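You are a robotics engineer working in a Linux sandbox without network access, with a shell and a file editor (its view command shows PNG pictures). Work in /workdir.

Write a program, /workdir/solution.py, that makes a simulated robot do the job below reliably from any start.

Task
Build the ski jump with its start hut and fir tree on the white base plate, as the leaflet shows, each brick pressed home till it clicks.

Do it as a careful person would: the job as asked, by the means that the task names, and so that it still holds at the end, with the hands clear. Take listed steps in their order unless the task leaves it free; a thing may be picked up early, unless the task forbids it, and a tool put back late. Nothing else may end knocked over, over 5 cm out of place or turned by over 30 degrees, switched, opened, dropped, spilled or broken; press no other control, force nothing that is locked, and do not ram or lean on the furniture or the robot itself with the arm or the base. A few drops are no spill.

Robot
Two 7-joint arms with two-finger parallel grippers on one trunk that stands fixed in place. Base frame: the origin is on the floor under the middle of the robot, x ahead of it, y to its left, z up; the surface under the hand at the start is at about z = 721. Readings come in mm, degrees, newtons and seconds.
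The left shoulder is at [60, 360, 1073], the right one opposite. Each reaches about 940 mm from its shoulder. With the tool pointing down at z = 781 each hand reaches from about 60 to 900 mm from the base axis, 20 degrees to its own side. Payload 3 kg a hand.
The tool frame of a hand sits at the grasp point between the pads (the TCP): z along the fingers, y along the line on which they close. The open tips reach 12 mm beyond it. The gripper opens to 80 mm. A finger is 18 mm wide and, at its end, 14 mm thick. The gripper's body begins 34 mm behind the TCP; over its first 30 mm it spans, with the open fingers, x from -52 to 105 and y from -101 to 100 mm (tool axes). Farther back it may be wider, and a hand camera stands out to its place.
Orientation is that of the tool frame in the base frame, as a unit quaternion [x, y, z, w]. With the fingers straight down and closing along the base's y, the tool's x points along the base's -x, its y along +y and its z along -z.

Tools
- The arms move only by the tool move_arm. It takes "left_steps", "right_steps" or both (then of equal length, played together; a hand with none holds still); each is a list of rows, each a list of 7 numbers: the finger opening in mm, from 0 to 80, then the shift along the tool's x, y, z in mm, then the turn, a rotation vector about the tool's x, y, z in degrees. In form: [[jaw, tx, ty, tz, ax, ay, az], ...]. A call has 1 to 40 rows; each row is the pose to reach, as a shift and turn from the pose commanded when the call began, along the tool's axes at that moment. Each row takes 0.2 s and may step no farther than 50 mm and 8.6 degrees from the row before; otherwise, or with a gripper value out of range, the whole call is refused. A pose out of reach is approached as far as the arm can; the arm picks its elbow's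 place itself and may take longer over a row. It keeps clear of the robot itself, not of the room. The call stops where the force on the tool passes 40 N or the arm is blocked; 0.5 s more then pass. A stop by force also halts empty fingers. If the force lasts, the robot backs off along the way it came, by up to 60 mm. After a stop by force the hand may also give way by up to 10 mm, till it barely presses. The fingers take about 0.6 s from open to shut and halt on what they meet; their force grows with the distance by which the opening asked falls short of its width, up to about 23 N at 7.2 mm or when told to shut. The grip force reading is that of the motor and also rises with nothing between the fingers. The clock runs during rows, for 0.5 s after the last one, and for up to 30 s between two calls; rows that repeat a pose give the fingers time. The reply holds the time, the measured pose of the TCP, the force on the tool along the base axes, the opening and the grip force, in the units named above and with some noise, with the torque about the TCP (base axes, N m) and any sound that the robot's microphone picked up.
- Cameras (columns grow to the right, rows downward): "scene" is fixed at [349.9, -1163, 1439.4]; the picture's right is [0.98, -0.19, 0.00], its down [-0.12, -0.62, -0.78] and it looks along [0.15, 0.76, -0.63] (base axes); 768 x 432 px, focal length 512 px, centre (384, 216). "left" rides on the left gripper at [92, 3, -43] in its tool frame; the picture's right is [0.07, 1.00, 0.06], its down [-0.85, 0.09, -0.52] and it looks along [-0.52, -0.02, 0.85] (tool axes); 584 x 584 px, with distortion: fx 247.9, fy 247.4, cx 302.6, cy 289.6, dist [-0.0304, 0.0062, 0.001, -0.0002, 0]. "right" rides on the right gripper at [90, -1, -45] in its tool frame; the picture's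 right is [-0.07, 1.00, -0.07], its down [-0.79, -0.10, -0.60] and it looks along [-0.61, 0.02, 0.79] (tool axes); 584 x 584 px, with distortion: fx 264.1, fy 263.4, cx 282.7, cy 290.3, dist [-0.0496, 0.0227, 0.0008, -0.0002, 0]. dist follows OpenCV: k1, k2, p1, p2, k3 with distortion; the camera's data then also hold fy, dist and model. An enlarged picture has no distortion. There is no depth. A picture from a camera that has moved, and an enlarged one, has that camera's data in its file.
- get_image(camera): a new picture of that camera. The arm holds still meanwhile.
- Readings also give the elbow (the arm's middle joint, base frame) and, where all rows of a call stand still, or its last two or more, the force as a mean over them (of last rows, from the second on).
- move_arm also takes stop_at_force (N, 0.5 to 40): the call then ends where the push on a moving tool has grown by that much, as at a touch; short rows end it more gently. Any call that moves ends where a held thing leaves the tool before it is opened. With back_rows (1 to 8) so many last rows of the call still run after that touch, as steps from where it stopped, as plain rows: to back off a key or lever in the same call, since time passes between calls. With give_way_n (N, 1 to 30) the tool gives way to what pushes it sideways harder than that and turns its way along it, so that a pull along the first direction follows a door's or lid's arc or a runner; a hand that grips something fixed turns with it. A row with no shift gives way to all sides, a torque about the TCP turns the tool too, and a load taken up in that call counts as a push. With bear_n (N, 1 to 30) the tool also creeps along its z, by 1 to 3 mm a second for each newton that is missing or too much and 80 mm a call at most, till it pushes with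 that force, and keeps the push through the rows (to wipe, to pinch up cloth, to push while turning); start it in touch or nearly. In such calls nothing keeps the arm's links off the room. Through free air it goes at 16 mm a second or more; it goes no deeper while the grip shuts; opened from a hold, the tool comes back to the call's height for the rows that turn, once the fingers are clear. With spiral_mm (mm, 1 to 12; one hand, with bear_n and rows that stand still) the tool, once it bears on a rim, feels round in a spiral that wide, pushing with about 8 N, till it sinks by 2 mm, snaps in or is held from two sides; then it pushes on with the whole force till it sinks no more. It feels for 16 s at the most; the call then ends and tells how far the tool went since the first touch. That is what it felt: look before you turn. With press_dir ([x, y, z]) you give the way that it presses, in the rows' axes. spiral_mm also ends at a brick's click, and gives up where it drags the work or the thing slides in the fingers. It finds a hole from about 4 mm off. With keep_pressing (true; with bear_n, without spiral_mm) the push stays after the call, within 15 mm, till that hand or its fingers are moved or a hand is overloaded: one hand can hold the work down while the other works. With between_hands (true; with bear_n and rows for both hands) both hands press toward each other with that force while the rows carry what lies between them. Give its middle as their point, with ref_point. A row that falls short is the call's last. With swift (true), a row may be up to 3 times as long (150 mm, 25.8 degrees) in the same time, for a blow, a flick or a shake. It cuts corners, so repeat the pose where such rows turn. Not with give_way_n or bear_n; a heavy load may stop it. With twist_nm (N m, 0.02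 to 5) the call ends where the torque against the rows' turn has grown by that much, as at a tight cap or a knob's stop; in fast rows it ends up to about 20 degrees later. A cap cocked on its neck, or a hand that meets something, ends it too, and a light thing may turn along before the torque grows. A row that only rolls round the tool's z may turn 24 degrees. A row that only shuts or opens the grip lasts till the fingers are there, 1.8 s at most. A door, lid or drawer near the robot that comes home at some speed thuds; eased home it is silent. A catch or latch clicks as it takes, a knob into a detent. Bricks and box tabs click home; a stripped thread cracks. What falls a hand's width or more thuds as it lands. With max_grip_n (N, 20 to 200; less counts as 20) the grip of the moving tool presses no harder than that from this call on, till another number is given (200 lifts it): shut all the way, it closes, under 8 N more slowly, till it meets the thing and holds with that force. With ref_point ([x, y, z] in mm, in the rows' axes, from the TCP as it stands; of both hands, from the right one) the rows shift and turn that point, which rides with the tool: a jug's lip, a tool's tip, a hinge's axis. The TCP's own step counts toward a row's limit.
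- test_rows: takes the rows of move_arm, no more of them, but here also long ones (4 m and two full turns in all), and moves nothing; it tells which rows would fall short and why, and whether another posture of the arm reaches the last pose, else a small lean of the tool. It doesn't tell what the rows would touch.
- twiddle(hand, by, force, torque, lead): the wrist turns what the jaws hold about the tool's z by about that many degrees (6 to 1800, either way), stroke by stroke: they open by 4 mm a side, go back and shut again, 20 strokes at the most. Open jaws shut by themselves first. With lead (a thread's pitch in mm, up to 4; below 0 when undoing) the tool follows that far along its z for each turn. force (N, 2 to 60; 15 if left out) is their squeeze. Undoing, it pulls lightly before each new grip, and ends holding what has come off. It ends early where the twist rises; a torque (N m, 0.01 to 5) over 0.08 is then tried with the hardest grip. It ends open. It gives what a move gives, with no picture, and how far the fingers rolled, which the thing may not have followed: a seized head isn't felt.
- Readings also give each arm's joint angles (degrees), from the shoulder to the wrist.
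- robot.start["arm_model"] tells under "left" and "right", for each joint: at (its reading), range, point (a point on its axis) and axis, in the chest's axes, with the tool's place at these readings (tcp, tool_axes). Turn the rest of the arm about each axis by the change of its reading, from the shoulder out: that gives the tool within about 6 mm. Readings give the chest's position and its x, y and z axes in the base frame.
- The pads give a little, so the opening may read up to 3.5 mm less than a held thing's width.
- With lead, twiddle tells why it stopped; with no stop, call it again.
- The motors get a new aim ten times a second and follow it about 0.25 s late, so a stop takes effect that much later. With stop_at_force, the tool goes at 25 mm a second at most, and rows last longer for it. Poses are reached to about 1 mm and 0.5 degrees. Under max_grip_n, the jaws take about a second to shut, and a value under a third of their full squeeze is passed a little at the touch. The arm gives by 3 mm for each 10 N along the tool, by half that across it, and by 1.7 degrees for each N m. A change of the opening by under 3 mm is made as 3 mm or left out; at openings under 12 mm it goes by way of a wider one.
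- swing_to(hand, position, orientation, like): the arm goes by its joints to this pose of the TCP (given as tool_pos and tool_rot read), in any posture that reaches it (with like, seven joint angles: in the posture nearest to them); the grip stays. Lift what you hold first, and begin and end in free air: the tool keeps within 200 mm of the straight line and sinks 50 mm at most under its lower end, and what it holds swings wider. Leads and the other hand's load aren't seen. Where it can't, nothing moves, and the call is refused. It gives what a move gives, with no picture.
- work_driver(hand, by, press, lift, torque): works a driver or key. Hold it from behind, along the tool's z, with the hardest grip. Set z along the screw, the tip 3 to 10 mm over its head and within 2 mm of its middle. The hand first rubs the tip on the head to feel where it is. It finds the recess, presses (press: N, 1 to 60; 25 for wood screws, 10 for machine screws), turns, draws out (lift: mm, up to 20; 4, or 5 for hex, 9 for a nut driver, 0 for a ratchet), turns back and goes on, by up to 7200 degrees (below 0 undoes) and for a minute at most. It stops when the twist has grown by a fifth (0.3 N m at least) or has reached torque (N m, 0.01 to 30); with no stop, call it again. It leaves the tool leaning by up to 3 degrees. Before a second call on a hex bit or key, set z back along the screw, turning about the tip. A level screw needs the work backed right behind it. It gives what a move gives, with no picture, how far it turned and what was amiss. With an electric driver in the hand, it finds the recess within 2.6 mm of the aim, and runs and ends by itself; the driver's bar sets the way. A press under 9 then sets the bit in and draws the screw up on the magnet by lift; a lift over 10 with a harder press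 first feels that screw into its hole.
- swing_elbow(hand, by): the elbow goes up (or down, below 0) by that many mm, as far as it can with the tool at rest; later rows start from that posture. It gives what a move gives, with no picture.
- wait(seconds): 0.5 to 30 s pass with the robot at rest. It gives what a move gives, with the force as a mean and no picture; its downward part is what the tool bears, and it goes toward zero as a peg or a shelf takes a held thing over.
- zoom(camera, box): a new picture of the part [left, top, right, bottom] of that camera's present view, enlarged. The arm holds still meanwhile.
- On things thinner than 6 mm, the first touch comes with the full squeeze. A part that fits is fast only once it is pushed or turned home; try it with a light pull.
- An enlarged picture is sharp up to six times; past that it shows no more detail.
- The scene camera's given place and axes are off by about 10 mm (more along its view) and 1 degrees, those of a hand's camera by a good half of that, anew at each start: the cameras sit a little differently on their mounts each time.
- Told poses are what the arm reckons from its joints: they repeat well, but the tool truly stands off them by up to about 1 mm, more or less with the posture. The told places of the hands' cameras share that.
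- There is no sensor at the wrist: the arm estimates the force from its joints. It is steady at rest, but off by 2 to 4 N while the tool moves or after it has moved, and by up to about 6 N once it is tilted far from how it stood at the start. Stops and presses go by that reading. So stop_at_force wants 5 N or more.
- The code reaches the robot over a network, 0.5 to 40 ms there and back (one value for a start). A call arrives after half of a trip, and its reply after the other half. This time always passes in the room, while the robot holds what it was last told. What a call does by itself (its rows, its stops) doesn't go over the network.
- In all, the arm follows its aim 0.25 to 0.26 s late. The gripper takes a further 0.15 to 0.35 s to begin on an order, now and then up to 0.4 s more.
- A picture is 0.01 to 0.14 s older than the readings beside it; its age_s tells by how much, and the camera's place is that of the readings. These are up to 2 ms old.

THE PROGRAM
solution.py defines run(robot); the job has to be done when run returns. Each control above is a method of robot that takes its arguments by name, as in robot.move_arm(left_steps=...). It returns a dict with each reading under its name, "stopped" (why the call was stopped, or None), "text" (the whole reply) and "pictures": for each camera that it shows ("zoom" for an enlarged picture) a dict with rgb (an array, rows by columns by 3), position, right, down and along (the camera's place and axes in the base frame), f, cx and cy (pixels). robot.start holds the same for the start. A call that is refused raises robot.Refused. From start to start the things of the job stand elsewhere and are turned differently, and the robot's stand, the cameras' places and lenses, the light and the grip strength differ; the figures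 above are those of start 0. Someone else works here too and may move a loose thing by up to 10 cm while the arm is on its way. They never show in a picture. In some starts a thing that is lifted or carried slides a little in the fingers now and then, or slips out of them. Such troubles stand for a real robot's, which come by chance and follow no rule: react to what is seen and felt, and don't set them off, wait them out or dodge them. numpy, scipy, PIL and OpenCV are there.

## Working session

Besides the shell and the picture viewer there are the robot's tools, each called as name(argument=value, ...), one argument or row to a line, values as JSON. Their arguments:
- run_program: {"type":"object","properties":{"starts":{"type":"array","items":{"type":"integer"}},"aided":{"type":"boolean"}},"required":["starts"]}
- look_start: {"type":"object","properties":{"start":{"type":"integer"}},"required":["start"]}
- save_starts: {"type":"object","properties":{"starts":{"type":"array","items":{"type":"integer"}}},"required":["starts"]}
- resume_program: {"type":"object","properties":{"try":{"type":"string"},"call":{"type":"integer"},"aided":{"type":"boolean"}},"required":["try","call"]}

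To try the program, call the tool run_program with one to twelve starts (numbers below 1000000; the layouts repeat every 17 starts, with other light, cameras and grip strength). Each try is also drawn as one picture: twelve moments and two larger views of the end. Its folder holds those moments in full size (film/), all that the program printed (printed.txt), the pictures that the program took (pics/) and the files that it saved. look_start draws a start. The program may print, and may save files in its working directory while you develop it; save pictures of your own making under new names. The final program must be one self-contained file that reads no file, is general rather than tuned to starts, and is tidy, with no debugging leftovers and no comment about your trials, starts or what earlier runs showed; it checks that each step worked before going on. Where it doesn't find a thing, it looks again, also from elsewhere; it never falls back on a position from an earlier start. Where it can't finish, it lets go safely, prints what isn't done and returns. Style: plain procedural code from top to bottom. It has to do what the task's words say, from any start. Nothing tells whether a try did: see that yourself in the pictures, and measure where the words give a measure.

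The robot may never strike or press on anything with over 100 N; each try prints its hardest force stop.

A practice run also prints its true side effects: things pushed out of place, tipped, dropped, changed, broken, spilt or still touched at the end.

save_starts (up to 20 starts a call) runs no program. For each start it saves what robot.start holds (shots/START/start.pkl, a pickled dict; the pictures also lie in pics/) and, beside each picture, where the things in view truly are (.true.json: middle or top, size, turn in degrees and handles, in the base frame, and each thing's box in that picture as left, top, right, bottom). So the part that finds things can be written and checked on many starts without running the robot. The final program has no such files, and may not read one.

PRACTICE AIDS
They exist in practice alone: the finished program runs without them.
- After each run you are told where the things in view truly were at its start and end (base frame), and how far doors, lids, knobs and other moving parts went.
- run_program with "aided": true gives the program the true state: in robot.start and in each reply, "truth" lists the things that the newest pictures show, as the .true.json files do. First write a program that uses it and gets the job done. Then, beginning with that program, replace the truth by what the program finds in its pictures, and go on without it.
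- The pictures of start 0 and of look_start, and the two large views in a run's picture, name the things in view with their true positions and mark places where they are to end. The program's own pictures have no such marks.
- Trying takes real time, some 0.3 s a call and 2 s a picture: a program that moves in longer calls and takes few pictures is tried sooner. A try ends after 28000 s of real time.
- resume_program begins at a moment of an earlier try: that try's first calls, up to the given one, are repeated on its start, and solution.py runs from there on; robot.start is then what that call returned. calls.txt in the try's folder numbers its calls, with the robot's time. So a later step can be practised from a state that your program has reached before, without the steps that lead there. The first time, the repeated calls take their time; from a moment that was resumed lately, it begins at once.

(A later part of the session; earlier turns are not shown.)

```bash
cd /workdir && ls && dev/ev 025 2>&1 | head -150
```

```text
__pycache__
bak
dev
pics
rect.py
runs
shots
solution.py
src
start0
truth.py
== 025_start12
-1  missing [] 19 81.4
0 2x4 brick 81 LOST 99.2 ('2x4 brick', array([573.5, -271.8, 788])) True 0.|STOP 99.2 slip r19|srch|fallen 560 -248 731 u0.98 0.88 150|put 1.0
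2 2x4 brick 208 dabs 2|seated 2
3 2x3 slope 242 seated 2
6 tile 329 put 1.0|put 1.0|dabs 2|seated 2
8 3x4 plate 457 put 1.0|gone 3x4 plate [675.91 -176.5]|new 3x4 plate [678 -178 60] 0.83 39 0.93 []|dabs 2
9 2x2 slope 505 dabs 2
10 window 529 dabs 2
11 window 555 LOST 569.8 ('window', array([739 , -427.4, 796.9])) False 24|refound [-33.53 -7.64 0 0 0 -9.84] 0.72|srch|fallen 739 -427 727 u0 0 0|hint 636 -354 741 u-0.29 0.75 52|hint 651 -395 742 u0.01 0.55 17|fallen 636 -354 742 u-0.27 0.78 55|put 0.95|srch|fallen 663 -177 723 u-0 0.83 57|put 0.89|srch|fallen 665 -162 723 u-0.01 0.84 57|put 0.89|STOP 741.1 touch r12|srch|fallen 644 -145 723 u-0 0.84 58|put 0.89|srch|fallen 663 -161 723 u-0 0.83 56|LOST 825.0 ('window', array([636.6, -141.2, 800.8])) True 0.|STOP 825.0 slip r7|no put down {'T': array([[0.39, -0.5 , 0.77, 625.56],|srch|fallen 683 -136 722 u0.04 0.5 16|hint 688 -140 722 u0.01 0.75 56|hint 547 -270 765 u0.05 0.43 3|fallen 688 -140 723 u-0 
== 025_start15
-1  missing [] 19 71.3
0 2x4 brick 71 dabs 3
2 2x4 brick 137 STOP 168.1 limit r1|dabs 2
6 tile 247 seated 2
9 2x2 slope 330 dabs 2
10 window 356 seated 2
11 window 395 seated 2
13 2x4 plate 481 dabs 2
15 2x2 slope 535 dabs 2
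16 4x4 plate 561 seated 2
17 2x2 brick 592 dabs 4
18 round brick 628 The ski jump, the start hut and the fir tree are built.
== 025_start16
-1  missing [] 19 62.3
6 tile 230 seated 2
8 3x4 plate 289 seated 2
16 4x4 plate 493 put 1.0|seated 2
17 2x2 brick 544 STOP 572.3 limit r1
18 round brick 574 The ski jump, the start hut and the fir tree are built.
== 025_start17
-1  missing [] 19 93.4
3 2x3 slope 181 LOST 195.0 ('2x3 slope', array([387.9, -247.7, 785.2])) True|STOP 195.0 slip r3|srch|new 2x3 slope [388 -247 -62] 0.87 -142 0.79 []
6 tile 280 seated 2
8 3x4 plate 360 LOST 374.6 ('3x4 plate', array([484 , -408.7, 828.1])) True |STOP 374.6 slip r12|srch|fallen 491 -415 793 u1 0.78 164|seated 2
9 2x2 slope 435 dabs 3
11 window 489 dabs 2
13 2x4 plate 537 seated 2
16 4x4 plate 626 seated 2
18 round brick 683 The ski jump, the start hut and the fir tree are built.
== 025_start20
-1  missing [] 19 65.4
6 tile 259 LOST 270.4 ('tile', array([369.8, -100.2, 781.6])) True 0.0|STOP 270.4 slip r3|srch|new tile [366 -100 118] 0.75 -136 0.76 []|seated 2
11 window 416 dabs 2
12 2x2 brick 440 dabs 2
13 2x4 plate 472 dabs 7
15 2x2 slope 545 dabs 4
16 4x4 plate 579 put 1.0|dabs 2|seated 2
17 2x2 brick 632 dabs 2
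18 round brick 665 The ski jump, the start hut and the fir tree are built.
== 025_start21
-1  missing [('green', 'round brick')] 18 149.6
0 2x4 brick 149 gone 2x4 brick [771.84 -735.6]|srch|new 2x4 brick [815 -704 128] 0.68 9 0.05 []|put 1.0|new round brick [720 -546 5] 0.73 122 0.66 []|put 1.0
2 2x4 brick 255 seated 2
3 2x3 slope 289 gone 2x3 slope [552.19 -527.22]|new 2x3 slope [556 -526 110] 0.7 -142 0.87 []|seated 2
5 2x3 slope 352 seated 2
6 tile 389 put 1.0|STOP 412.2 touch r14|LOST 432.8 ('tile', array([676.5, -385.3, 752.4])) True 0.0|STOP 432.8 slip r5|srch|fallen 675 -384 733 u0.94 0.72 24|put 1.0|seated 2
7 2x3 slope 506 refound [-3.13 -3.9 0 0 0 1.15] 0.54|srch|fallen 602 -312 775 u1 0.7 51|refound [110.79 66.27 0 0 0 47.18] 0.17|refound [155.25 -15.84 0 0 0 77.04] 0.2|refound [-11.06 132.21 0 0 0 -56.12] 0.18|put 1.0|STOP 604.6 touch r3|put 1.0|STOP 607.9 touch r4|put 1.0|STOP 611.9 touch r4|put 1.0|STOP 615.9 touch r4|put 1.0|STOP 619.9 touch r3|put 1.0|STOP 623.9 touch r4|put 1.0|STOP 628.0 touch r4|put 1.0|STOP 632.0 touch r4|put 1.0|STOP 636.1 touch r4|put 1.0|STOP 640.1 touch r4|put 1.0|STOP 644.2 touch r4|put 1.0|STOP 648.2 touch r4|put 1.0|STOP 652.3 touch r4|put 1.0|STOP 656.4 touch r4|put 1.0|STOP 660.5 touch r4|put 1.0|STOP 664.5 touch r4|put 1.0|STOP 668.5 touch r4|put 1.0|STOP 672.6 touch r4|pu
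```

```bash
cd /workdir && cat src/p1.py src/p3.py
```

```text
"""Builds the ski jump, its start hut and the fir tree on the white base plate.

The right arm does the work. Its camera is calibrated on the plate's studs, and every
piece is found, followed in the fingers and checked by fitting its edges to pictures.
Lengths are in mm, angles in degrees, and poses are 4 x 4 matrices in the base frame.
"""
from itertools import islice, product

import cv2
import numpy as np
from numpy.linalg import inv, norm
from scipy import ndimage
from scipy.optimize import least_squares, linear_sum_assignment
from scipy.spatial import cKDTree
from scipy.spatial.transform import Rotation

PITCH, TALL, FLAT = 16.0, 19.2, 6.4
STUD_H, STUD_R, HOLE_R, LIP, WALL, GAP, BEVEL = 4.1, 4.6, 2.92, 6.9, 2.9, 0.15, 0.13
TIP, ROUGH_TABLE = 12.1, 721.0
SHOULDER = np.array([60.0, -360.0, 1073.0])
X, Y, Z = np.eye(3)
UPRIGHT, ANY = (0, 1, 5), (0, 1, 2, 3, 4, 5)

# Studs along x and y, height, form and the least turn that looks the same. Slopes fall toward +x.
KINDS = {
    "2x4 brick": (4, 2, TALL, "box", 180),
    "2x2 brick": (2, 2, TALL, "box", 90),
    "round brick": (2, 2, TALL, "round", 90),
    "2x3 slope": (3, 2, TALL, "slope", 360),
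    "2x2 slope": (2, 2, TALL, "slope", 360),
    "window": (2, 1, 2 * TALL, "box", 180),
    "tile": (2, 1, FLAT, "tile", 180),
    "2x4 plate": (4, 2, FLAT, "box", 180),
    "3x4 plate": (4, 3, FLAT, "box", 180),
    "4x4 plate": (4, 4, FLAT, "box", 90),
}
HUES = {"red": -3, "brown": 18, "orange": 22, "yellow": 45, "green": 130, "blue": 222}

# The leaflet's order: colour, kind, middle (in studs from the plate's left and front edge),
# height over the plate (in plates) and turn.
STEPS = [
    ("grey", "2x4 brick", 2, 2, 0, 0),
    ("grey", "2x2 brick", 5, 2, 0, 0),
    ("red", "2x4 brick", 2, 2, 3, 0),
    ("blue", "2x3 slope", 7.5, 2, 0, 0),
    ("grey", "2x2 brick", 1, 2, 6, 0),
    ("blue", "2x3 slope", 5.5, 2, 3, 0),
    ("blue", "tile", 9.5, 2, 0, 90),
    ("blue", "2x3 slope", 3.5, 2, 6, 0),
    ("yellow", "3x4 plate", 1.5, 2, 9, 90),
    ("orange", "2x2 slope", 11, 2, 0, 180),
    ("red", "window", 1, 3.5, 10, 0),
    ("red", "window", 1, 0.5, 10, 0),
    ("brown", "2x2 brick", 9, 6, 0, 0),
    ("black", "2x4 plate", 1, 2, 16, 90),
    ("red", "2x2 slope", 1, 3, 17, 90),
    ("red", "2x2 slope", 1, 1, 17, -90),
    ("green", "4x4 plate", 9, 6, 3, 0),
    ("green", "2x2 brick", 9, 6, 4, 0),
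    ("green", "round brick", 9, 6, 7, 0),
]


# ---------------------------------------------------------------- geometry

def unit(v):
    return v / np.maximum(norm(v, axis=-1, keepdims=True), 1e-9)


def wrap(angle, period=360):
    return (angle + period / 2) % period - period / 2


def pose(position, rotation):
    T = np.eye(4)
    T[:3, :3], T[:3, 3] = rotation, position
    return T


def motion(v):
    return pose(v[:3], Rotation.from_rotvec(v[3:], degrees=True).as_matrix())


def vec(T):
    return np.r_[T[:3, 3], Rotation.from_matrix(T[:3, :3]).as_rotvec(degrees=True)]


def level(x=0.0, y=0.0, z=0.0, yaw=0.0):
    return motion([x, y, z, 0, 0, yaw])


def raised(T, by):
    return level(z=by) @ T


def nudged(T, v):
    """T shifted along, and turned in place about, the base axes."""
    return pose(T[:3, 3] + v[:3], motion(v)[:3, :3] @ T[:3, :3])


def apart(T, other):
    """About how far the corners of a piece move from one pose to the other."""
    return norm(vec(inv(T) @ other) * [1, 1, 1, 0.3, 0.3, 0.3])


def heading(v):
    return np.degrees(np.arctan2(v[1], v[0]))


def apply(T, points):
    return np.asarray(points, float) @ T[:3, :3].T + T[:3, 3]


def circle(n):
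    angle = 2 * np.pi * np.arange(n) / n
    return np.c_[np.cos(angle), np.sin(angle), np.zeros(n)]


def prism(corners, axis, low, high, step=1.5):
    """Edge samples (point, tangent, both face normals) and face planes of a convex prism."""
    corners = np.array(corners, float)
    following = np.roll(corners, -1, 0)
    normals = unit(np.cross(following - corners, axis))
    normals *= np.sign(((corners - corners.mean(0)) * normals).sum(1))[:, None]
    edges, planes = [], [np.r_[axis, high], np.r_[-axis, -low]]
    lo, hi = axis * low, axis * high
    for a, b, normal, before in zip(corners, following, normals, np.roll(normals, 1, 0)):
        planes.append(np.r_[normal, normal @ a])
        for p, q, other in ((a + lo, b + lo, -axis), (a + hi, b + hi, axis), (a + lo, a + hi, before)):
            n = max(1, round(norm(q - p) / step))
            points = p + np.outer((np.arange(n) + 0.5) / n, q - p)
            edges.append(np.c_[points, np.tile(np.r_[unit(q - p), normal, other], (n, 1))])
    return np.vstack(edges), np.array(planes)


def box(low, high):
    return np.r_[np.c_[np.eye(3), high], -np.c_[np.eye(3), low]]


def make_shape(nx, ny, height, form, period, radii=(STUD_R, HOLE_R), step=1.5):
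    """A piece with its origin in the middle of its underside."""
    a, b = nx * PITCH / 2 - GAP, ny * PITCH / 2 - GAP
    if form == "round":
        edges, body = prism(a * circle(48), Z, 0, height)
    else:
        front = [[a, 0, LIP], [PITCH - a - GAP, 0, height]] if form == "slope" else [[a, 0, height]]
        edges, body = prism([[-a, 0, 0], [a, 0, 0], *front, [-a, 0, height]], Y, -b, b, step)
    edges[:, :3] -= BEVEL * (edges[:, 6:9] + edges[:, 9:]) * (1 - (edges[:, 6:9] * edges[:, 9:]).sum(1))[:, None]
    rows = {"slope": 1, "tile": 0}.get(form, nx)
    studs = np.array([[PITCH * (i - (nx - 1) / 2), PITCH * (j - (ny - 1) / 2), height + STUD_H]
                      for i in range(rows) for j in range(ny)])
    ring = circle(12)
    rims = [np.c_[stud + radius * ring, np.cross(Z, ring), np.tile(Z, (12, 1)), np.zeros((12, 3))]
            for radius in radii for stud in studs]
    hollow = edges[edges[:, [8, 11]].min(1) < -0.9]
    hollow[:, :3], hollow[:, 6:] = hollow[:, :3] * [1 - WALL / a, 1 - WALL / b, 0] + 0.05 * Z, np.r_[-Z, 0 * Z]
    solids = [body]
    if rows:
        solids.append(box(studs.min(0) - [STUD_R, STUD_R, STUD_H], studs.max(0) + [STUD_R, STUD_R, 0]))
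    return dict(edges=np.vstack([edges, hollow, *rims]), solids=solids, studs=studs, form=form, period=period,
                size=np.array([2 * a, 2 * b, height]))


SHAPES = {kind: make_shape(*numbers) for kind, numbers in KINDS.items()}
SHAPES["base plate"] = make_shape(12, 8, FLAT, "box", 180, [HOLE_R], 3)


def solids_of(parts):
    """The face planes of all convex solids in a list of (shape, pose)."""
    solids = []
    for shape, T in parts:
        for planes in shape["solids"]:
            normals = planes[:, :3] @ T[:3, :3].T
            solids.append(np.c_[normals, planes[:, 3] + normals @ T[:3, 3]])
    return solids


def pierce(planes, start, ray):
    """How far along their rays lines enter and leave a convex solid."""
    rate = ray @ planes[:, :3].T
    rate = np.where(abs(rate) < 1e-9, 1e-9, rate)
    far = (planes[:, 3] - start @ planes[:, :3].T) / rate
    return np.where(rate < 0, far, -np.inf).max(-1), np.where(rate > 0, far, np.inf).min(-1)


def in_sight(points, eye, parts):
    free, ray = np.ones(len(points), bool), unit(eye - points)
    for planes in solids_of(parts):
        enter, leave = pierce(planes, points, ray)
        free &= leave < np.maximum(enter, 0) + 0.3
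    return free


def depth_in(points, parts):
    """How deep each point lies in the parts; below 0 outside them."""
    return np.max([(planes[:, 3] - points @ planes[:, :3].T).min(1) for planes in solids_of(parts)], axis=0)


def seen_edges(parts, eye, screens=()):
    """Points and tangents of the outlines and creases that can be seen from the eye."""
    found = []
    for shape, T in parts:
        edges = shape["edges"]
        ray = apply(inv(T), eye) - edges[:, :3]
        one, other = (ray * edges[:, 6:9]).sum(1) > 0, (ray * edges[:, 9:]).sum(1) > 0
        sharp = (edges[:, 6:9] * edges[:, 9:]).sum(1) < 0.9
        edges = edges[(one ^ other) | (one & other & sharp)]
        found.append(np.c_[apply(T, edges[:, :3]), edges[:, 3:6] @ T[:3, :3].T])
    found = np.vstack(found)
    return found[in_sight(found[:, :3], eye, [*parts, *screens])]


def skyline(points, parts, margin):
    """The height of the parts at each point's place, with the parts widened by the margin."""
    top, foot = np.full(len(points), -np.inf), points * [1, 1, 0]
    for shape, T in parts:
        near = np.flatnonzero(norm(foot[:, :2] - T[:2, 3], axis=1) < norm(shape["size"]) + 2 * abs(margin))
        for planes in solids_of([(shape, T)]):
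            planes[:, 3] += margin * norm(planes[:, :2], axis=1)
            enter, leave = pierce(planes, foot[near], Z)
            top[near] = np.maximum(top[near], np.where(leave > enter, leave, -np.inf))
    return top


# ---------------------------------------------------------------- the hand and its way

def hand_pose(position, side, tilt=0):
    """Fingers down, the camera toward the heading `side`; a tilt above 0 raises the camera."""
    return level(*position, side) @ motion([0, 0, 0, 180, 0, 0]) @ motion([0, 0, 0, 0, tilt, 0])


def side_of(T):
    return heading(T[:, 1]) + 90


def easy_side(place):
    """The camera's heading at which the wrist's last joint is in the middle of its range."""
    return heading(place - SHOULDER) + 225


def twist_of(T):
    return wrap(side_of(T) - easy_side(T[:3, 3]))


def strain_of(T):
    """0 for an easy pose of the hand, up to 1 at the end of the arm's reach or twist."""
    out, axis = T[:3, 3] - SHOULDER, T[:3, 2]
    stretch = norm(out - 207 * axis - 88 * unit(out - (out @ axis) * axis))
    return max(0, (stretch - 685) / 30, (abs(twist_of(T)) - 125) / 35)


def measured(reply, hand="right"):
    return pose(reply[hand + "_tool_pos"], Rotation.from_quat(reply[hand + "_tool_rot"]).as_matrix())


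def miss_of(job, T):
    """How far the hand is off the pose T, along and about the base axes."""
    return np.r_[job["tool"][:3, 3] - T[:3, 3], vec(job["tool"] @ inv(T))[3:]]


def hand_shape(jaw, margin=2):
    """What the hand hides from its own camera."""
    outline = [[0, jaw / 2 + y + margin * np.sign(y - 1), z + margin]
               for y, z in ((0, TIP), (14, TIP), (28, -25), (28, -36), (0, -36))]
    fingers = [prism(np.array(outline) * [1, way, 1], X, -9 - margin, 9 + margin, 50)[1] for way in (1, -1)]
    return dict(solids=[*fingers, box([-26, -104, -100], [26, 104, -31])])


def lattice(xs, ys, zs):
    return np.array(np.meshgrid(xs, ys, zs)).reshape(3, -1).T


def hand_points(job, jaw, held=None):
    """Points all over the hand, its camera, the wrist and a held piece, in the tool's frame."""
    finger = lattice(np.linspace(-9, 9, 5), np.linspace(0, 14, 4), np.linspace(-34, TIP, 8))
    finger[:, 1] = jaw / 2 + finger[:, 1] * np.interp(finger[:, 2], [-25, TIP], [26 / 14, 1])
    body = lattice(np.linspace(-24, 24, 5), np.linspace(-102, 102, 19), [-34])
    camera = apply(job["mount"], lattice([-15, 0, 15], [-15, 0, 15], [-35, -20, -5]))
    back = lattice([-53, -38], [-30, -10, 10, 30], [-48, -66, -85])
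    wrist = [radius * circle(24) - Z * height for radius, height in ((50, 95), (95, 125), (95, 200))]
    points = [finger, finger * [1, -1, 1], body, body * [1.5, 1, 2.5], camera, back, *wrist]
    return np.vstack(points + ([shell(held, 0)] if held else []))


def clearance(points, T, parts, margin):
    """The least height of the hand's points, at the pose T, over the widened parts."""
    points = apply(T, points)
    return (points[:, 2] - skyline(points, parts, margin)).min()


def model_parts(job):
    return [(shape, job["plate"] @ at) for shape, at in job["model"]]


def fixtures(job):
    return job["easel"] + model_parts(job)


def obstacles(job, spare=None):
    return fixtures(job) + parts_of(piece for piece in job["loose"] if piece is not spare)


def rows_for(start, poses, jaw, stride, turn=7.5):
    rows, last = [], start
    for T in poses:
        change = np.r_[T[:3, 3] - last[:3, 3], vec(T @ inv(last))[3:]]
        n = int(max(norm(change[:3]) / stride, norm(change[3:]) / turn) * 0.999) + 1
        rows += [[float(jaw), *vec(inv(start) @ nudged(last, change * (k + 1) / n)).tolist()] for k in range(n)]
        last = T
    return rows


def take_note(job, reply):
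    """Keeps the readings, the count of clicks still due, and the place where a held piece was lost."""
    before = job["tool"]
    job.update(reply=reply, tool=measured(reply), force=np.array(reply["right_wrist_force"]))
    heard = reply.get("heard", "")
    job["due"] = max(0, job["due"] + heard.count("pop") - heard.count("click"))
    if "heard" in reply: print("   heard", reply["heard"])  #D
    slipped = "left the tool" in (reply["stopped"] or "")
    if job["held"] and (slipped or reply["right_opening"] < job["held"]["width"] - 5):
        job["trail"].append((job["held"]["kind"], (job["tool"] if slipped else before)[:3, 3]))
        print("   LOST", reply["clock"], job["trail"][-1], slipped, reply["right_opening"])  #D
        job["held"] = None


def move(job, poses, jaw=None, stride=40, hold=0, **options):
    """Moves the right hand straight through the poses; False if it was stopped or lost what it held."""
    job["jaw"] = job["jaw"] if jaw is None else min(jaw, 80)
    rows, held = rows_for(job["aim"], poses, job["jaw"], stride), job["held"]
    path = [job["aim"] @ motion(row[1:]) for row in rows + rows[-1:] * hold]
    for leg in (path[k:k + 40] for k in range(0, len(path), 40)):
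        take_note(job, job["robot"].move_arm(right_steps=rows_for(job["aim"], leg, job["jaw"], 49, 8.5), **options))
        if job["reply"]["stopped"]:
            print("   STOP", job["reply"]["clock"], job["reply"]["stopped"], job["tool"][:3, 3], job["force"])  #D
            line = [job["aim"] @ motion(row[1:]) for row in rows_for(job["aim"], leg, 0, 0.3, 0.1)]
            nearest = min(line, key=lambda T: norm(miss_of(job, T)))
            job["aim"] = nearest if "row's line" in job["reply"]["text"] else job["tool"]
            return False
        job["aim"] = leg[-1]
    return job["held"] is held


def route(job, goal, jaw):
    """Poses that lead up, over everything on the table, and down to the goal, within the wrist's range."""
    ends = job["aim"], goal
    sides = [easy_side(T[:3, 3]) + twist_of(T) for T in ends]
    leans = [vec(inv(hand_pose(T[:3, 3], side)) @ T) for T, side in zip(ends, sides)]
    shift = goal[:3, 3] - ends[0][:3, 3]
    n = int(max(norm(shift) / 39, np.hypot(sides[1] - sides[0], norm(leans[1] - leans[0])) / 7.3)) + 1
    path = [hand_pose(ends[0][:3, 3] + t * shift, sides[0] + t * (sides[1] - sides[0]))
            @ motion(leans[0] + t * (leans[1] - leans[0])) for t in np.linspace(0, 1, n + 1)]
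    points = np.vstack([hand_points(job, jaw, job["held"]), hand_points(job, job["reply"]["right_opening"])])
    tall = fixtures(job) + parts_of(piece for piece in job["loose"] if piece["fallen"])
    floors = [T[2, 3] + max(10 - clearance(points, T, tall, 10), job["table"] + 52 - apply(T, points)[:, 2].min())
              for T in path]
    floors = ndimage.maximum_filter(floors, 5)
    floors = np.minimum(np.maximum.accumulate(floors), np.maximum.accumulate(floors[::-1])[::-1])
    return [raised(T, max(0, floor - T[2, 3])) for T, floor in zip(path, floors)] + [goal]


def can_reach(job, goal):
    path = route(job, goal, 40)
    rows = rows_for(job["aim"], path[:-2:2] + path[-2:], job["jaw"], 400, 60)
    return "right hand would fall short" not in job["robot"].test_rows(right_steps=rows)


def travel(job, goal, jaw=None):
    """Takes the hand to the goal through free air; False if it didn't get there."""
    path = route(job, goal, job["reply"]["right_opening"] if jaw is None else jaw)
    if path[0][2, 3] > job["tool"][2, 3] + 5 and not move(job, path[:1], stride=25):
        return False
    moved = move(job, path[1:], jaw, hold=2)
    print("     at", job["tool"][:3, 3].round(), "off", miss_of(job, goal).round(1), "tw", round(twist_of(goal)), np.round(job["reply"]["right_joint angles"]))  #D
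    if norm(miss_of(job, goal)) > 3:
        job["aim"] = job["tool"]
    return moved and norm(miss_of(job, goal)) < 8


def right_elbow(job):
    """Brings the elbow back up, high over the table, if it has wandered to the side."""
    if abs(job["reply"]["right_joint angles"][2]) > 55:
        high = hand_pose(SHOULDER + [600, 0, 20], 225)
        travel(job, high)
        try:
            reply = job["robot"].swing_to(hand="right", position=high[:3, 3].tolist(), like=[0, 15, 0, 100, 0, 65, -45],
                                          orientation=Rotation.from_matrix(high[:3, :3]).as_quat().tolist())
        except job["robot"].Refused:
            print("   swing refused")  #D
            return
        take_note(job, reply)
        job["aim"] = job["tool"]
        print("   swung", reply["right_joint angles"])  #D


def face(job, target, side, tilt=0, across=0, far=215):
    """Takes the camera to where it looks down at the target from the heading `side`."""
    T = hand_pose([0, 0, 0], side, tilt)
    T[:3, 3] = target - apply(T @ job["mount"] @ job["fix"], [across, -0.21 * far, far])
    rise = 20 - clearance(hand_points(job, 80, job["held"]), T, obstacles(job), 20)
    travel(job, raised(T, max(0, rise)), None if job["held"] else 80)


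def look(job, points=None, margin=2):
    """An undistorted picture from the hand, enlarged on the points."""
    size = job["lens"]["rgb"].shape[0]
    middle, half = np.full(2, size / 2), size / 2
    if points is not None:
        uv = np.clip(pixels(dict(job["lens"], cam=job["tool"] @ job["mount"] @ job["fix"]), points), 0, size)
        half = np.clip(0.52 * np.ptp(uv, axis=0).max(), size / 12, size / 2)
        middle = np.clip((uv.min(0) + uv.max(0)) / 2, half, size - half)
    frame = np.clip(np.r_[middle - half, middle + half], 0, size).round().tolist()
    reply = job["robot"].zoom(camera="right", box=frame)
    view = make_view(reply["pictures"]["zoom"])
    view["truth"] = reply.get("truth")  #D
    view["tool"] = view["told"] @ inv(job["mount"])
    view["screens"] = [(hand_shape(job["reply"]["right_opening"] + 2, margin), view["tool"])]
    view["cam"] = view["told"] @ job["fix"]
    return view
```

```bash
cd /workdir && cat src/p2.py
```

```text
# ---------------------------------------------------------------- pictures

def told_camera(picture):
    axes = np.c_[picture["right"], picture["down"], picture["along"]]
    return pose(picture["position"], Rotation.from_matrix(axes).as_matrix())


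def make_view(picture):
    tones = cv2.GaussianBlur(15 * np.sqrt(picture["rgb"].astype(np.float32) + 40), (0, 0), 0.75)
    tones += 1.3 * (tones - cv2.GaussianBlur(tones, (0, 0), 1.5))
    return dict(picture, tones=tones, told=told_camera(picture), cam=told_camera(picture), screens=[])


def pixels(view, points):
    local = apply(inv(view["cam"]), points)
    return view["f"] * local[..., :2] / np.maximum(local[..., 2:], 1e-3) + [view["cx"] - 0.5, view["cy"] - 0.5]


def framed(view, uv):
    return ((uv > 4) & (uv < np.array(view["rgb"].shape[1::-1]) - 5)).all(-1)


def sample(image, uv):
    uv = np.clip(uv, -1, 2000).astype(np.float32)
    return cv2.remap(image, uv[..., 0], uv[..., 1], cv2.INTER_LINEAR, borderMode=cv2.BORDER_REPLICATE)


def square(centre, half, step):
    """A level grid of points round the centre."""
    x, y = np.meshgrid(np.arange(-half, half, step), np.arange(-half, half, step))
    return np.dstack([x, y, 0 * x]) + centre


def match_edges(view, edges, T, reach):
    """For each model edge sample, the best picture edge across it within reach."""
    points = apply(T, edges[:, :3])
    uv = pixels(view, points)
    along = unit(pixels(view, apply(T, edges[:, :3] + 0.1 * edges[:, 3:])) - uv)
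    across = np.c_[along[:, 1], -along[:, 0]]
    scale = view["f"] / np.maximum(apply(inv(view["cam"]), points)[:, 2], 30)
    span = np.clip(reach * scale, 1.5, 60)[:, None]
    steps = np.arange(-np.ceil(span.max()) - 2, np.ceil(span.max()) + 3)
    line = uv[:, None] + steps[None, :, None] * across[:, None]
    profile = sum(sample(view["tones"], line + k * along[:, None]) for k in (-1.5, 0, 1.5)) / 3
    slope = norm(profile[:, 2:] - profile[:, :-2], axis=2) / 2
    a, b, c = slope[:, :-2], slope[:, 1:-1], slope[:, 2:]
    offset = steps[2:-2] + np.clip(0.5 * (a - c) / np.minimum(a - 2 * b + c, -1e-6), -1, 1)
    b = np.where((b >= a) & (b > c) & (abs(offset) <= span), b, 0)
    best = np.arange(len(uv)), (b / (b + 15) * np.exp(-(offset / span) ** 2)).argmax(1)
    return uv + offset[best][:, None] * across, across / scale[:, None], b[best] ** 2 / (b[best] ** 2 + 16)


def misfit(views, edges, matches, T):
    return np.concatenate([((pixels(view, apply(T, seen[:, :3])) - at) * across).sum(1)
                           for view, seen, (at, across, _) in zip(views, edges, matches)])


def fit(views, parts, T, free, reaches=(3, 2, 1.2, 0.8, 0.5, 0.5), screens=(), trust=0):
    """Moves a body till its edges lie on those in the views; the given pose counts as `trust` edge samples.

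    Returns its pose, the share of its edges in sight that agree, and how many are in sight.
    """
    edges = []
    for view in views:
        hiding = [(shape, inv(T) @ at) for shape, at in [*screens, *view["screens"]]]
        seen = seen_edges(parts, apply(inv(T), view["cam"][:3, 3]), hiding)
        edges.append(seen[framed(view, pixels(view, apply(T, seen[:, :3])))])
    views, edges = [view for view, seen in zip(views, edges) if len(seen) > 15], [e for e in edges if len(e) > 15]
    if not views:
        return T, 0.0, 0
    axes, drift = np.eye(6)[list(free)], np.zeros(len(free))
    for reach in reaches:
        matches = [match_edges(view, seen, T, reach) for view, seen in zip(views, edges)]
        strength = np.concatenate([match[2] for match in matches])
        pixel = norm(np.vstack([match[1] for match in matches]), axis=1)
        error = misfit(views, edges, matches, T)
        slopes = np.array([misfit(views, edges, matches, nudged(T, 0.01 * axis)) - error for axis in axes]).T / 0.01
        change = np.zeros(len(axes))
        for _ in range(6):
            weight = strength / (1 + ((error + slopes @ change) / np.maximum(0.35 * reach, 0.6 * pixel)) ** 2) ** 2
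            weighted = slopes.T * weight
            change = -np.linalg.solve(weighted @ slopes + (trust + 0.05) * np.eye(len(axes)), weighted @ error + trust * drift)
        T, drift = nudged(T, change @ axes), drift + change
    agree = strength * np.exp(-(misfit(views, edges, matches, T) / np.maximum(0.3, pixel)) ** 2)
    return T, float(agree.mean()), len(agree)


def alone(kind):
    return [(SHAPES[kind], np.eye(4))]


def evidence(views, kind, T, screens):
    """The share of a piece's edges that the views bear out at this pose, and how much that weighs."""
    _, scores, counts = zip(*(fit([view], alone(kind), T, (0, 1), (0.8, 0.6), screens) for view in views))
    return np.dot(scores, counts) / max(sum(counts), 1), np.dot(np.array(scores) - 0.4, counts) / len(views)


def find_lattice(view, centre):
    """The pose of the bare base plate from its grid of hollow studs, or None. Needs no exact height."""
    grid = square(centre, 220, 0.6)
    uv = pixels(view, grid)
    grey = sample(view["rgb"], uv).min(2).astype(np.float32)
    around = cv2.GaussianBlur(cv2.morphologyEx(grey, cv2.MORPH_CLOSE, np.ones((15, 15))), (0, 0), 2)
    dark = cv2.GaussianBlur(grey, (0, 0), 5) - cv2.GaussianBlur(grey, (0, 0), 2.5)
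    inside = ndimage.binary_erosion(framed(view, uv), iterations=6)
    holes = grid[(dark == ndimage.maximum_filter(dark, 25)) & (dark > 2) & (around > 90) & inside]
    flat = holes[:, 0] + 1j * holes[:, 1]
    pairs = cKDTree(holes).query_pairs(19, output_type="ndarray")
    links = flat[pairs[:, 0]] - flat[pairs[:, 1]]
    links = links[abs(links) > 13]
    if len(links) < 60:
        return None
    votes = abs((links[:, None] / links) ** 4 - 1) < 0.3
    pitch = np.mean(links[votes[votes.sum(1).argmax()]] ** 4) ** 0.25
    steps = (flat - flat[:, None]) / pitch
    near = (abs(steps) < 3.2) & (abs(steps - np.round(steps)) < 0.2)
    seed = near.sum(1).argmax()
    good, cells = near[seed], np.round(np.c_[steps[seed].real, steps[seed].imag])
    for radius in (5, 8, 14):
        warp = cv2.findHomography(holes[good, :2], cells[good])[0] if good.sum() > 12 else None
        if warp is None:
            return None
        exact = cv2.perspectiveTransform(holes[None, :, :2], warp)[0]
        cells = np.round(exact)
        good = (norm(exact - cells, axis=1) < 0.15) & (norm(cells, axis=1) < radius)
    windows = [turned - [i + 5.5, j + 3.5] for turned in (cells, cells[:, ::-1] * [1, -1])
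               for i in range(-11, 1) for j in range(-7, 1)]
    cells = max(windows, key=lambda c: (good & (abs(c) < [6, 4]).all(1)).sum())
    good &= (abs(cells) < [6, 4]).all(1)
    if good.sum() < 65 or (np.ptp(cells[good], axis=0) < [11, 7]).any():
        return None
    rays = apply(inv(view["cam"]), holes[good])
    _, turn, shift = cv2.solvePnP(np.c_[cells[good] * PITCH, np.zeros(good.sum())],
                                  np.ascontiguousarray(rays[:, :2] / rays[:, 2:]), np.eye(3), None)
    T = view["cam"] @ pose(shift[:, 0], cv2.Rodrigues(turn)[0]) @ level(z=-FLAT - STUD_H)
    T, score, _ = max((fit([view], alone("base plate"), T @ level(z=rise), ANY, (2, 1.2, 0.8, 0.5, 0.5))
                       for rise in (0, 2)), key=lambda result: result[1])
    return T if score > 0.4 else None


def edge_field(view, grid):
    """The picture's edges laid onto a level grid: strength 0 to 1, at twice the angle of their normal."""
    uv = pixels(view, grid)
    tones = sample(view["tones"], uv)
    field = ((cv2.Sobel(tones, cv2.CV_32F, 1, 0) + 1j * cv2.Sobel(tones, cv2.CV_32F, 0, 1)) ** 2).sum(2) / 64
    return field / (abs(field) + 50) * framed(view, uv)


def propose(views, centre, half, stances, least=0.35, count=8, rise=0, known=()):
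    """Likely poses near the centre for each (kind, way to lie), by sliding its top edges over the pictures.

    It is tried up to `rise` higher too; the edges of the known parts don't count.
    """
    cell = np.array([1.25, 1.25, FLAT / 3])
    outlines = [seen_edges([(SHAPES[kind], stance)], 1e4 * Z) for kind, stance in stances]
    points = np.vstack(outlines)[:, :3] / cell
    pad, depth = int(norm(points[:, :2], axis=1).max()) + 2, int(rise / cell[2]) + 1
    grid = square(centre, half + pad * cell[0], cell[0])
    floor = skyline(grid.reshape(-1, 3), known, 1).reshape(grid.shape[:2]) + 1 - centre[2]
    field = np.array([np.mean([edge_field(view, grid + Z * height) for view in views], axis=0) * (height > floor)
                      for height in cell[2] * np.arange(points[:, 2].max() + depth + 1)])
    maps = [(-100 * field * np.complex64(np.exp(-1j * np.pi * slant / 6))).real.astype(np.int16) for slant in range(12)]
    n, proposals = len(grid) - 2 * pad, []
    for (kind, stance), edges in zip(stances, outlines):
        shape, edges = SHAPES[kind], edges[abs(edges[:, 5]) < 0.75]
        edges = edges[np.linspace(0, len(edges) - 1, int(4 * np.sqrt(len(edges)))).astype(int)]
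        yaws = np.arange(0, shape["period"] if abs(stance[2, 2]) > 0.99 else 360, 260 / norm(shape["size"][:2]))
        totals = np.zeros((len(yaws), depth, n, n), np.int16)
        for total, yaw in zip(totals, yaws):
            turn = level(yaw=yaw)
            cells = np.round(apply(turn, edges[:, :3]) / cell).astype(int) + [pad, pad, 0]
            slants = np.round(heading(apply(turn, edges[:, 3:]).T) / 15).astype(int) % 12
            for (i, j, k), slant in zip(cells.tolist(), slants.tolist()):
                total += maps[slant][k:k + depth, j:j + n, i:i + n]
        best = totals.max(0)
        for _ in range(count):
            k, j, i = np.unravel_index(best.argmax(), best.shape)
            merit = best[k, j, i] / (100 * len(edges))
            if merit < least:
                break
            T = level(*grid[j + pad, i + pad] + k * cell * Z, yaws[totals[:, k, j, i].argmax()]) @ stance
            proposals.append(dict(kind=kind, T=T, weight=merit * np.sqrt(len(edges))))
            best[:, max(j - 6, 0):j + 7, max(i - 6, 0):i + 7] = 0
    return ranked(proposals)


def ranked(pieces):
    return sorted(pieces, key=lambda piece: -piece["weight"])


def parts_of(pieces):
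    return [(SHAPES[piece["kind"]], piece["T"]) for piece in pieces]


def shell(piece, grow):
    """Points on the piece's edges, moved outward by so much."""
    shape = SHAPES[piece["kind"]]
    return apply(piece["T"], shape["edges"][::2, :3] * (1 + [2, 2, 0] / shape["size"] * grow))


def middle_of(piece):
    return apply(piece["T"], SHAPES[piece["kind"]]["size"] * Z / 2)


def on_show(view, piece, others):
    """Whether the piece lies well inside the picture, and little of it is hidden."""
    free = in_sight(shell(piece, -2), view["cam"][:3, 3], parts_of(others) + view["screens"])
    return framed(view, pixels(view, shell(piece, 5))).all() and free.mean() > 0.75


def overlap(piece, other):
    return any((skyline(shell(a, -1), parts_of([b]), -1) > a["T"][2, 3] + 2).mean() > 0.05
               for a, b in ((piece, other), (other, piece)))


def tint_of(view, piece):
    """The piece's hue and saturation, as the angle and length of a complex number."""
    rgb = np.median(sample(view["rgb"], pixels(view, shell(piece, -2))[None]), axis=1)
    hue, saturation, value = cv2.cvtColor(rgb[None].astype(np.float32) / 255, cv2.COLOR_RGB2HSV)[0, 0]
    return saturation * value / max(value, 0.25) * np.exp(1j * np.radians(hue))


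def colour_gap(tint, colour):
    """How badly a tint suits a colour; glare pales a colour, but leaves its hue."""
    if colour not in HUES:
        return abs(tint)
    along = tint * np.exp(-1j * np.radians(HUES[colour]))
    return abs(along - max(along.real, 0.4))


def detect(view, centre, half, wanted):
    """Upright pieces of the wanted (colour, kind); of rival readings, that which explains most edges counts."""
    found, pieces = [], []
    for guess in propose([view], centre, half, [(kind, np.eye(4)) for kind in {kind for _, kind in wanted}]):
        kind = guess["kind"]
        T, score, n = fit([view], alone(kind), guess["T"], UPRIGHT, (2, 1.2, 0.8, 0.6))
        share = n / len(seen_edges([(SHAPES[kind], T)], view["cam"][:3, 3]))
        if score > 0.52 and share > 0.4:
            weight = share * len(seen_edges(alone(kind), 1e4 * Z)) * (score - 0.4)
            found.append(dict(kind=kind, T=T, score=score, weight=weight))
    for piece in ranked(found):
        piece["tint"] = tint_of(view, piece)
        gap = min(colour_gap(piece["tint"], colour) for colour, kind in wanted if kind == piece["kind"])
        allowed = min(0.25 if piece["kind"] == "tile" else 0.5, 1.5 * piece["score"] - 0.72)
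        if gap < allowed and not any(overlap(piece, other) for other in pieces):
            pieces.append(piece)
    return [piece for k, piece in enumerate(pieces) if on_show(view, piece, pieces[:k])]
```

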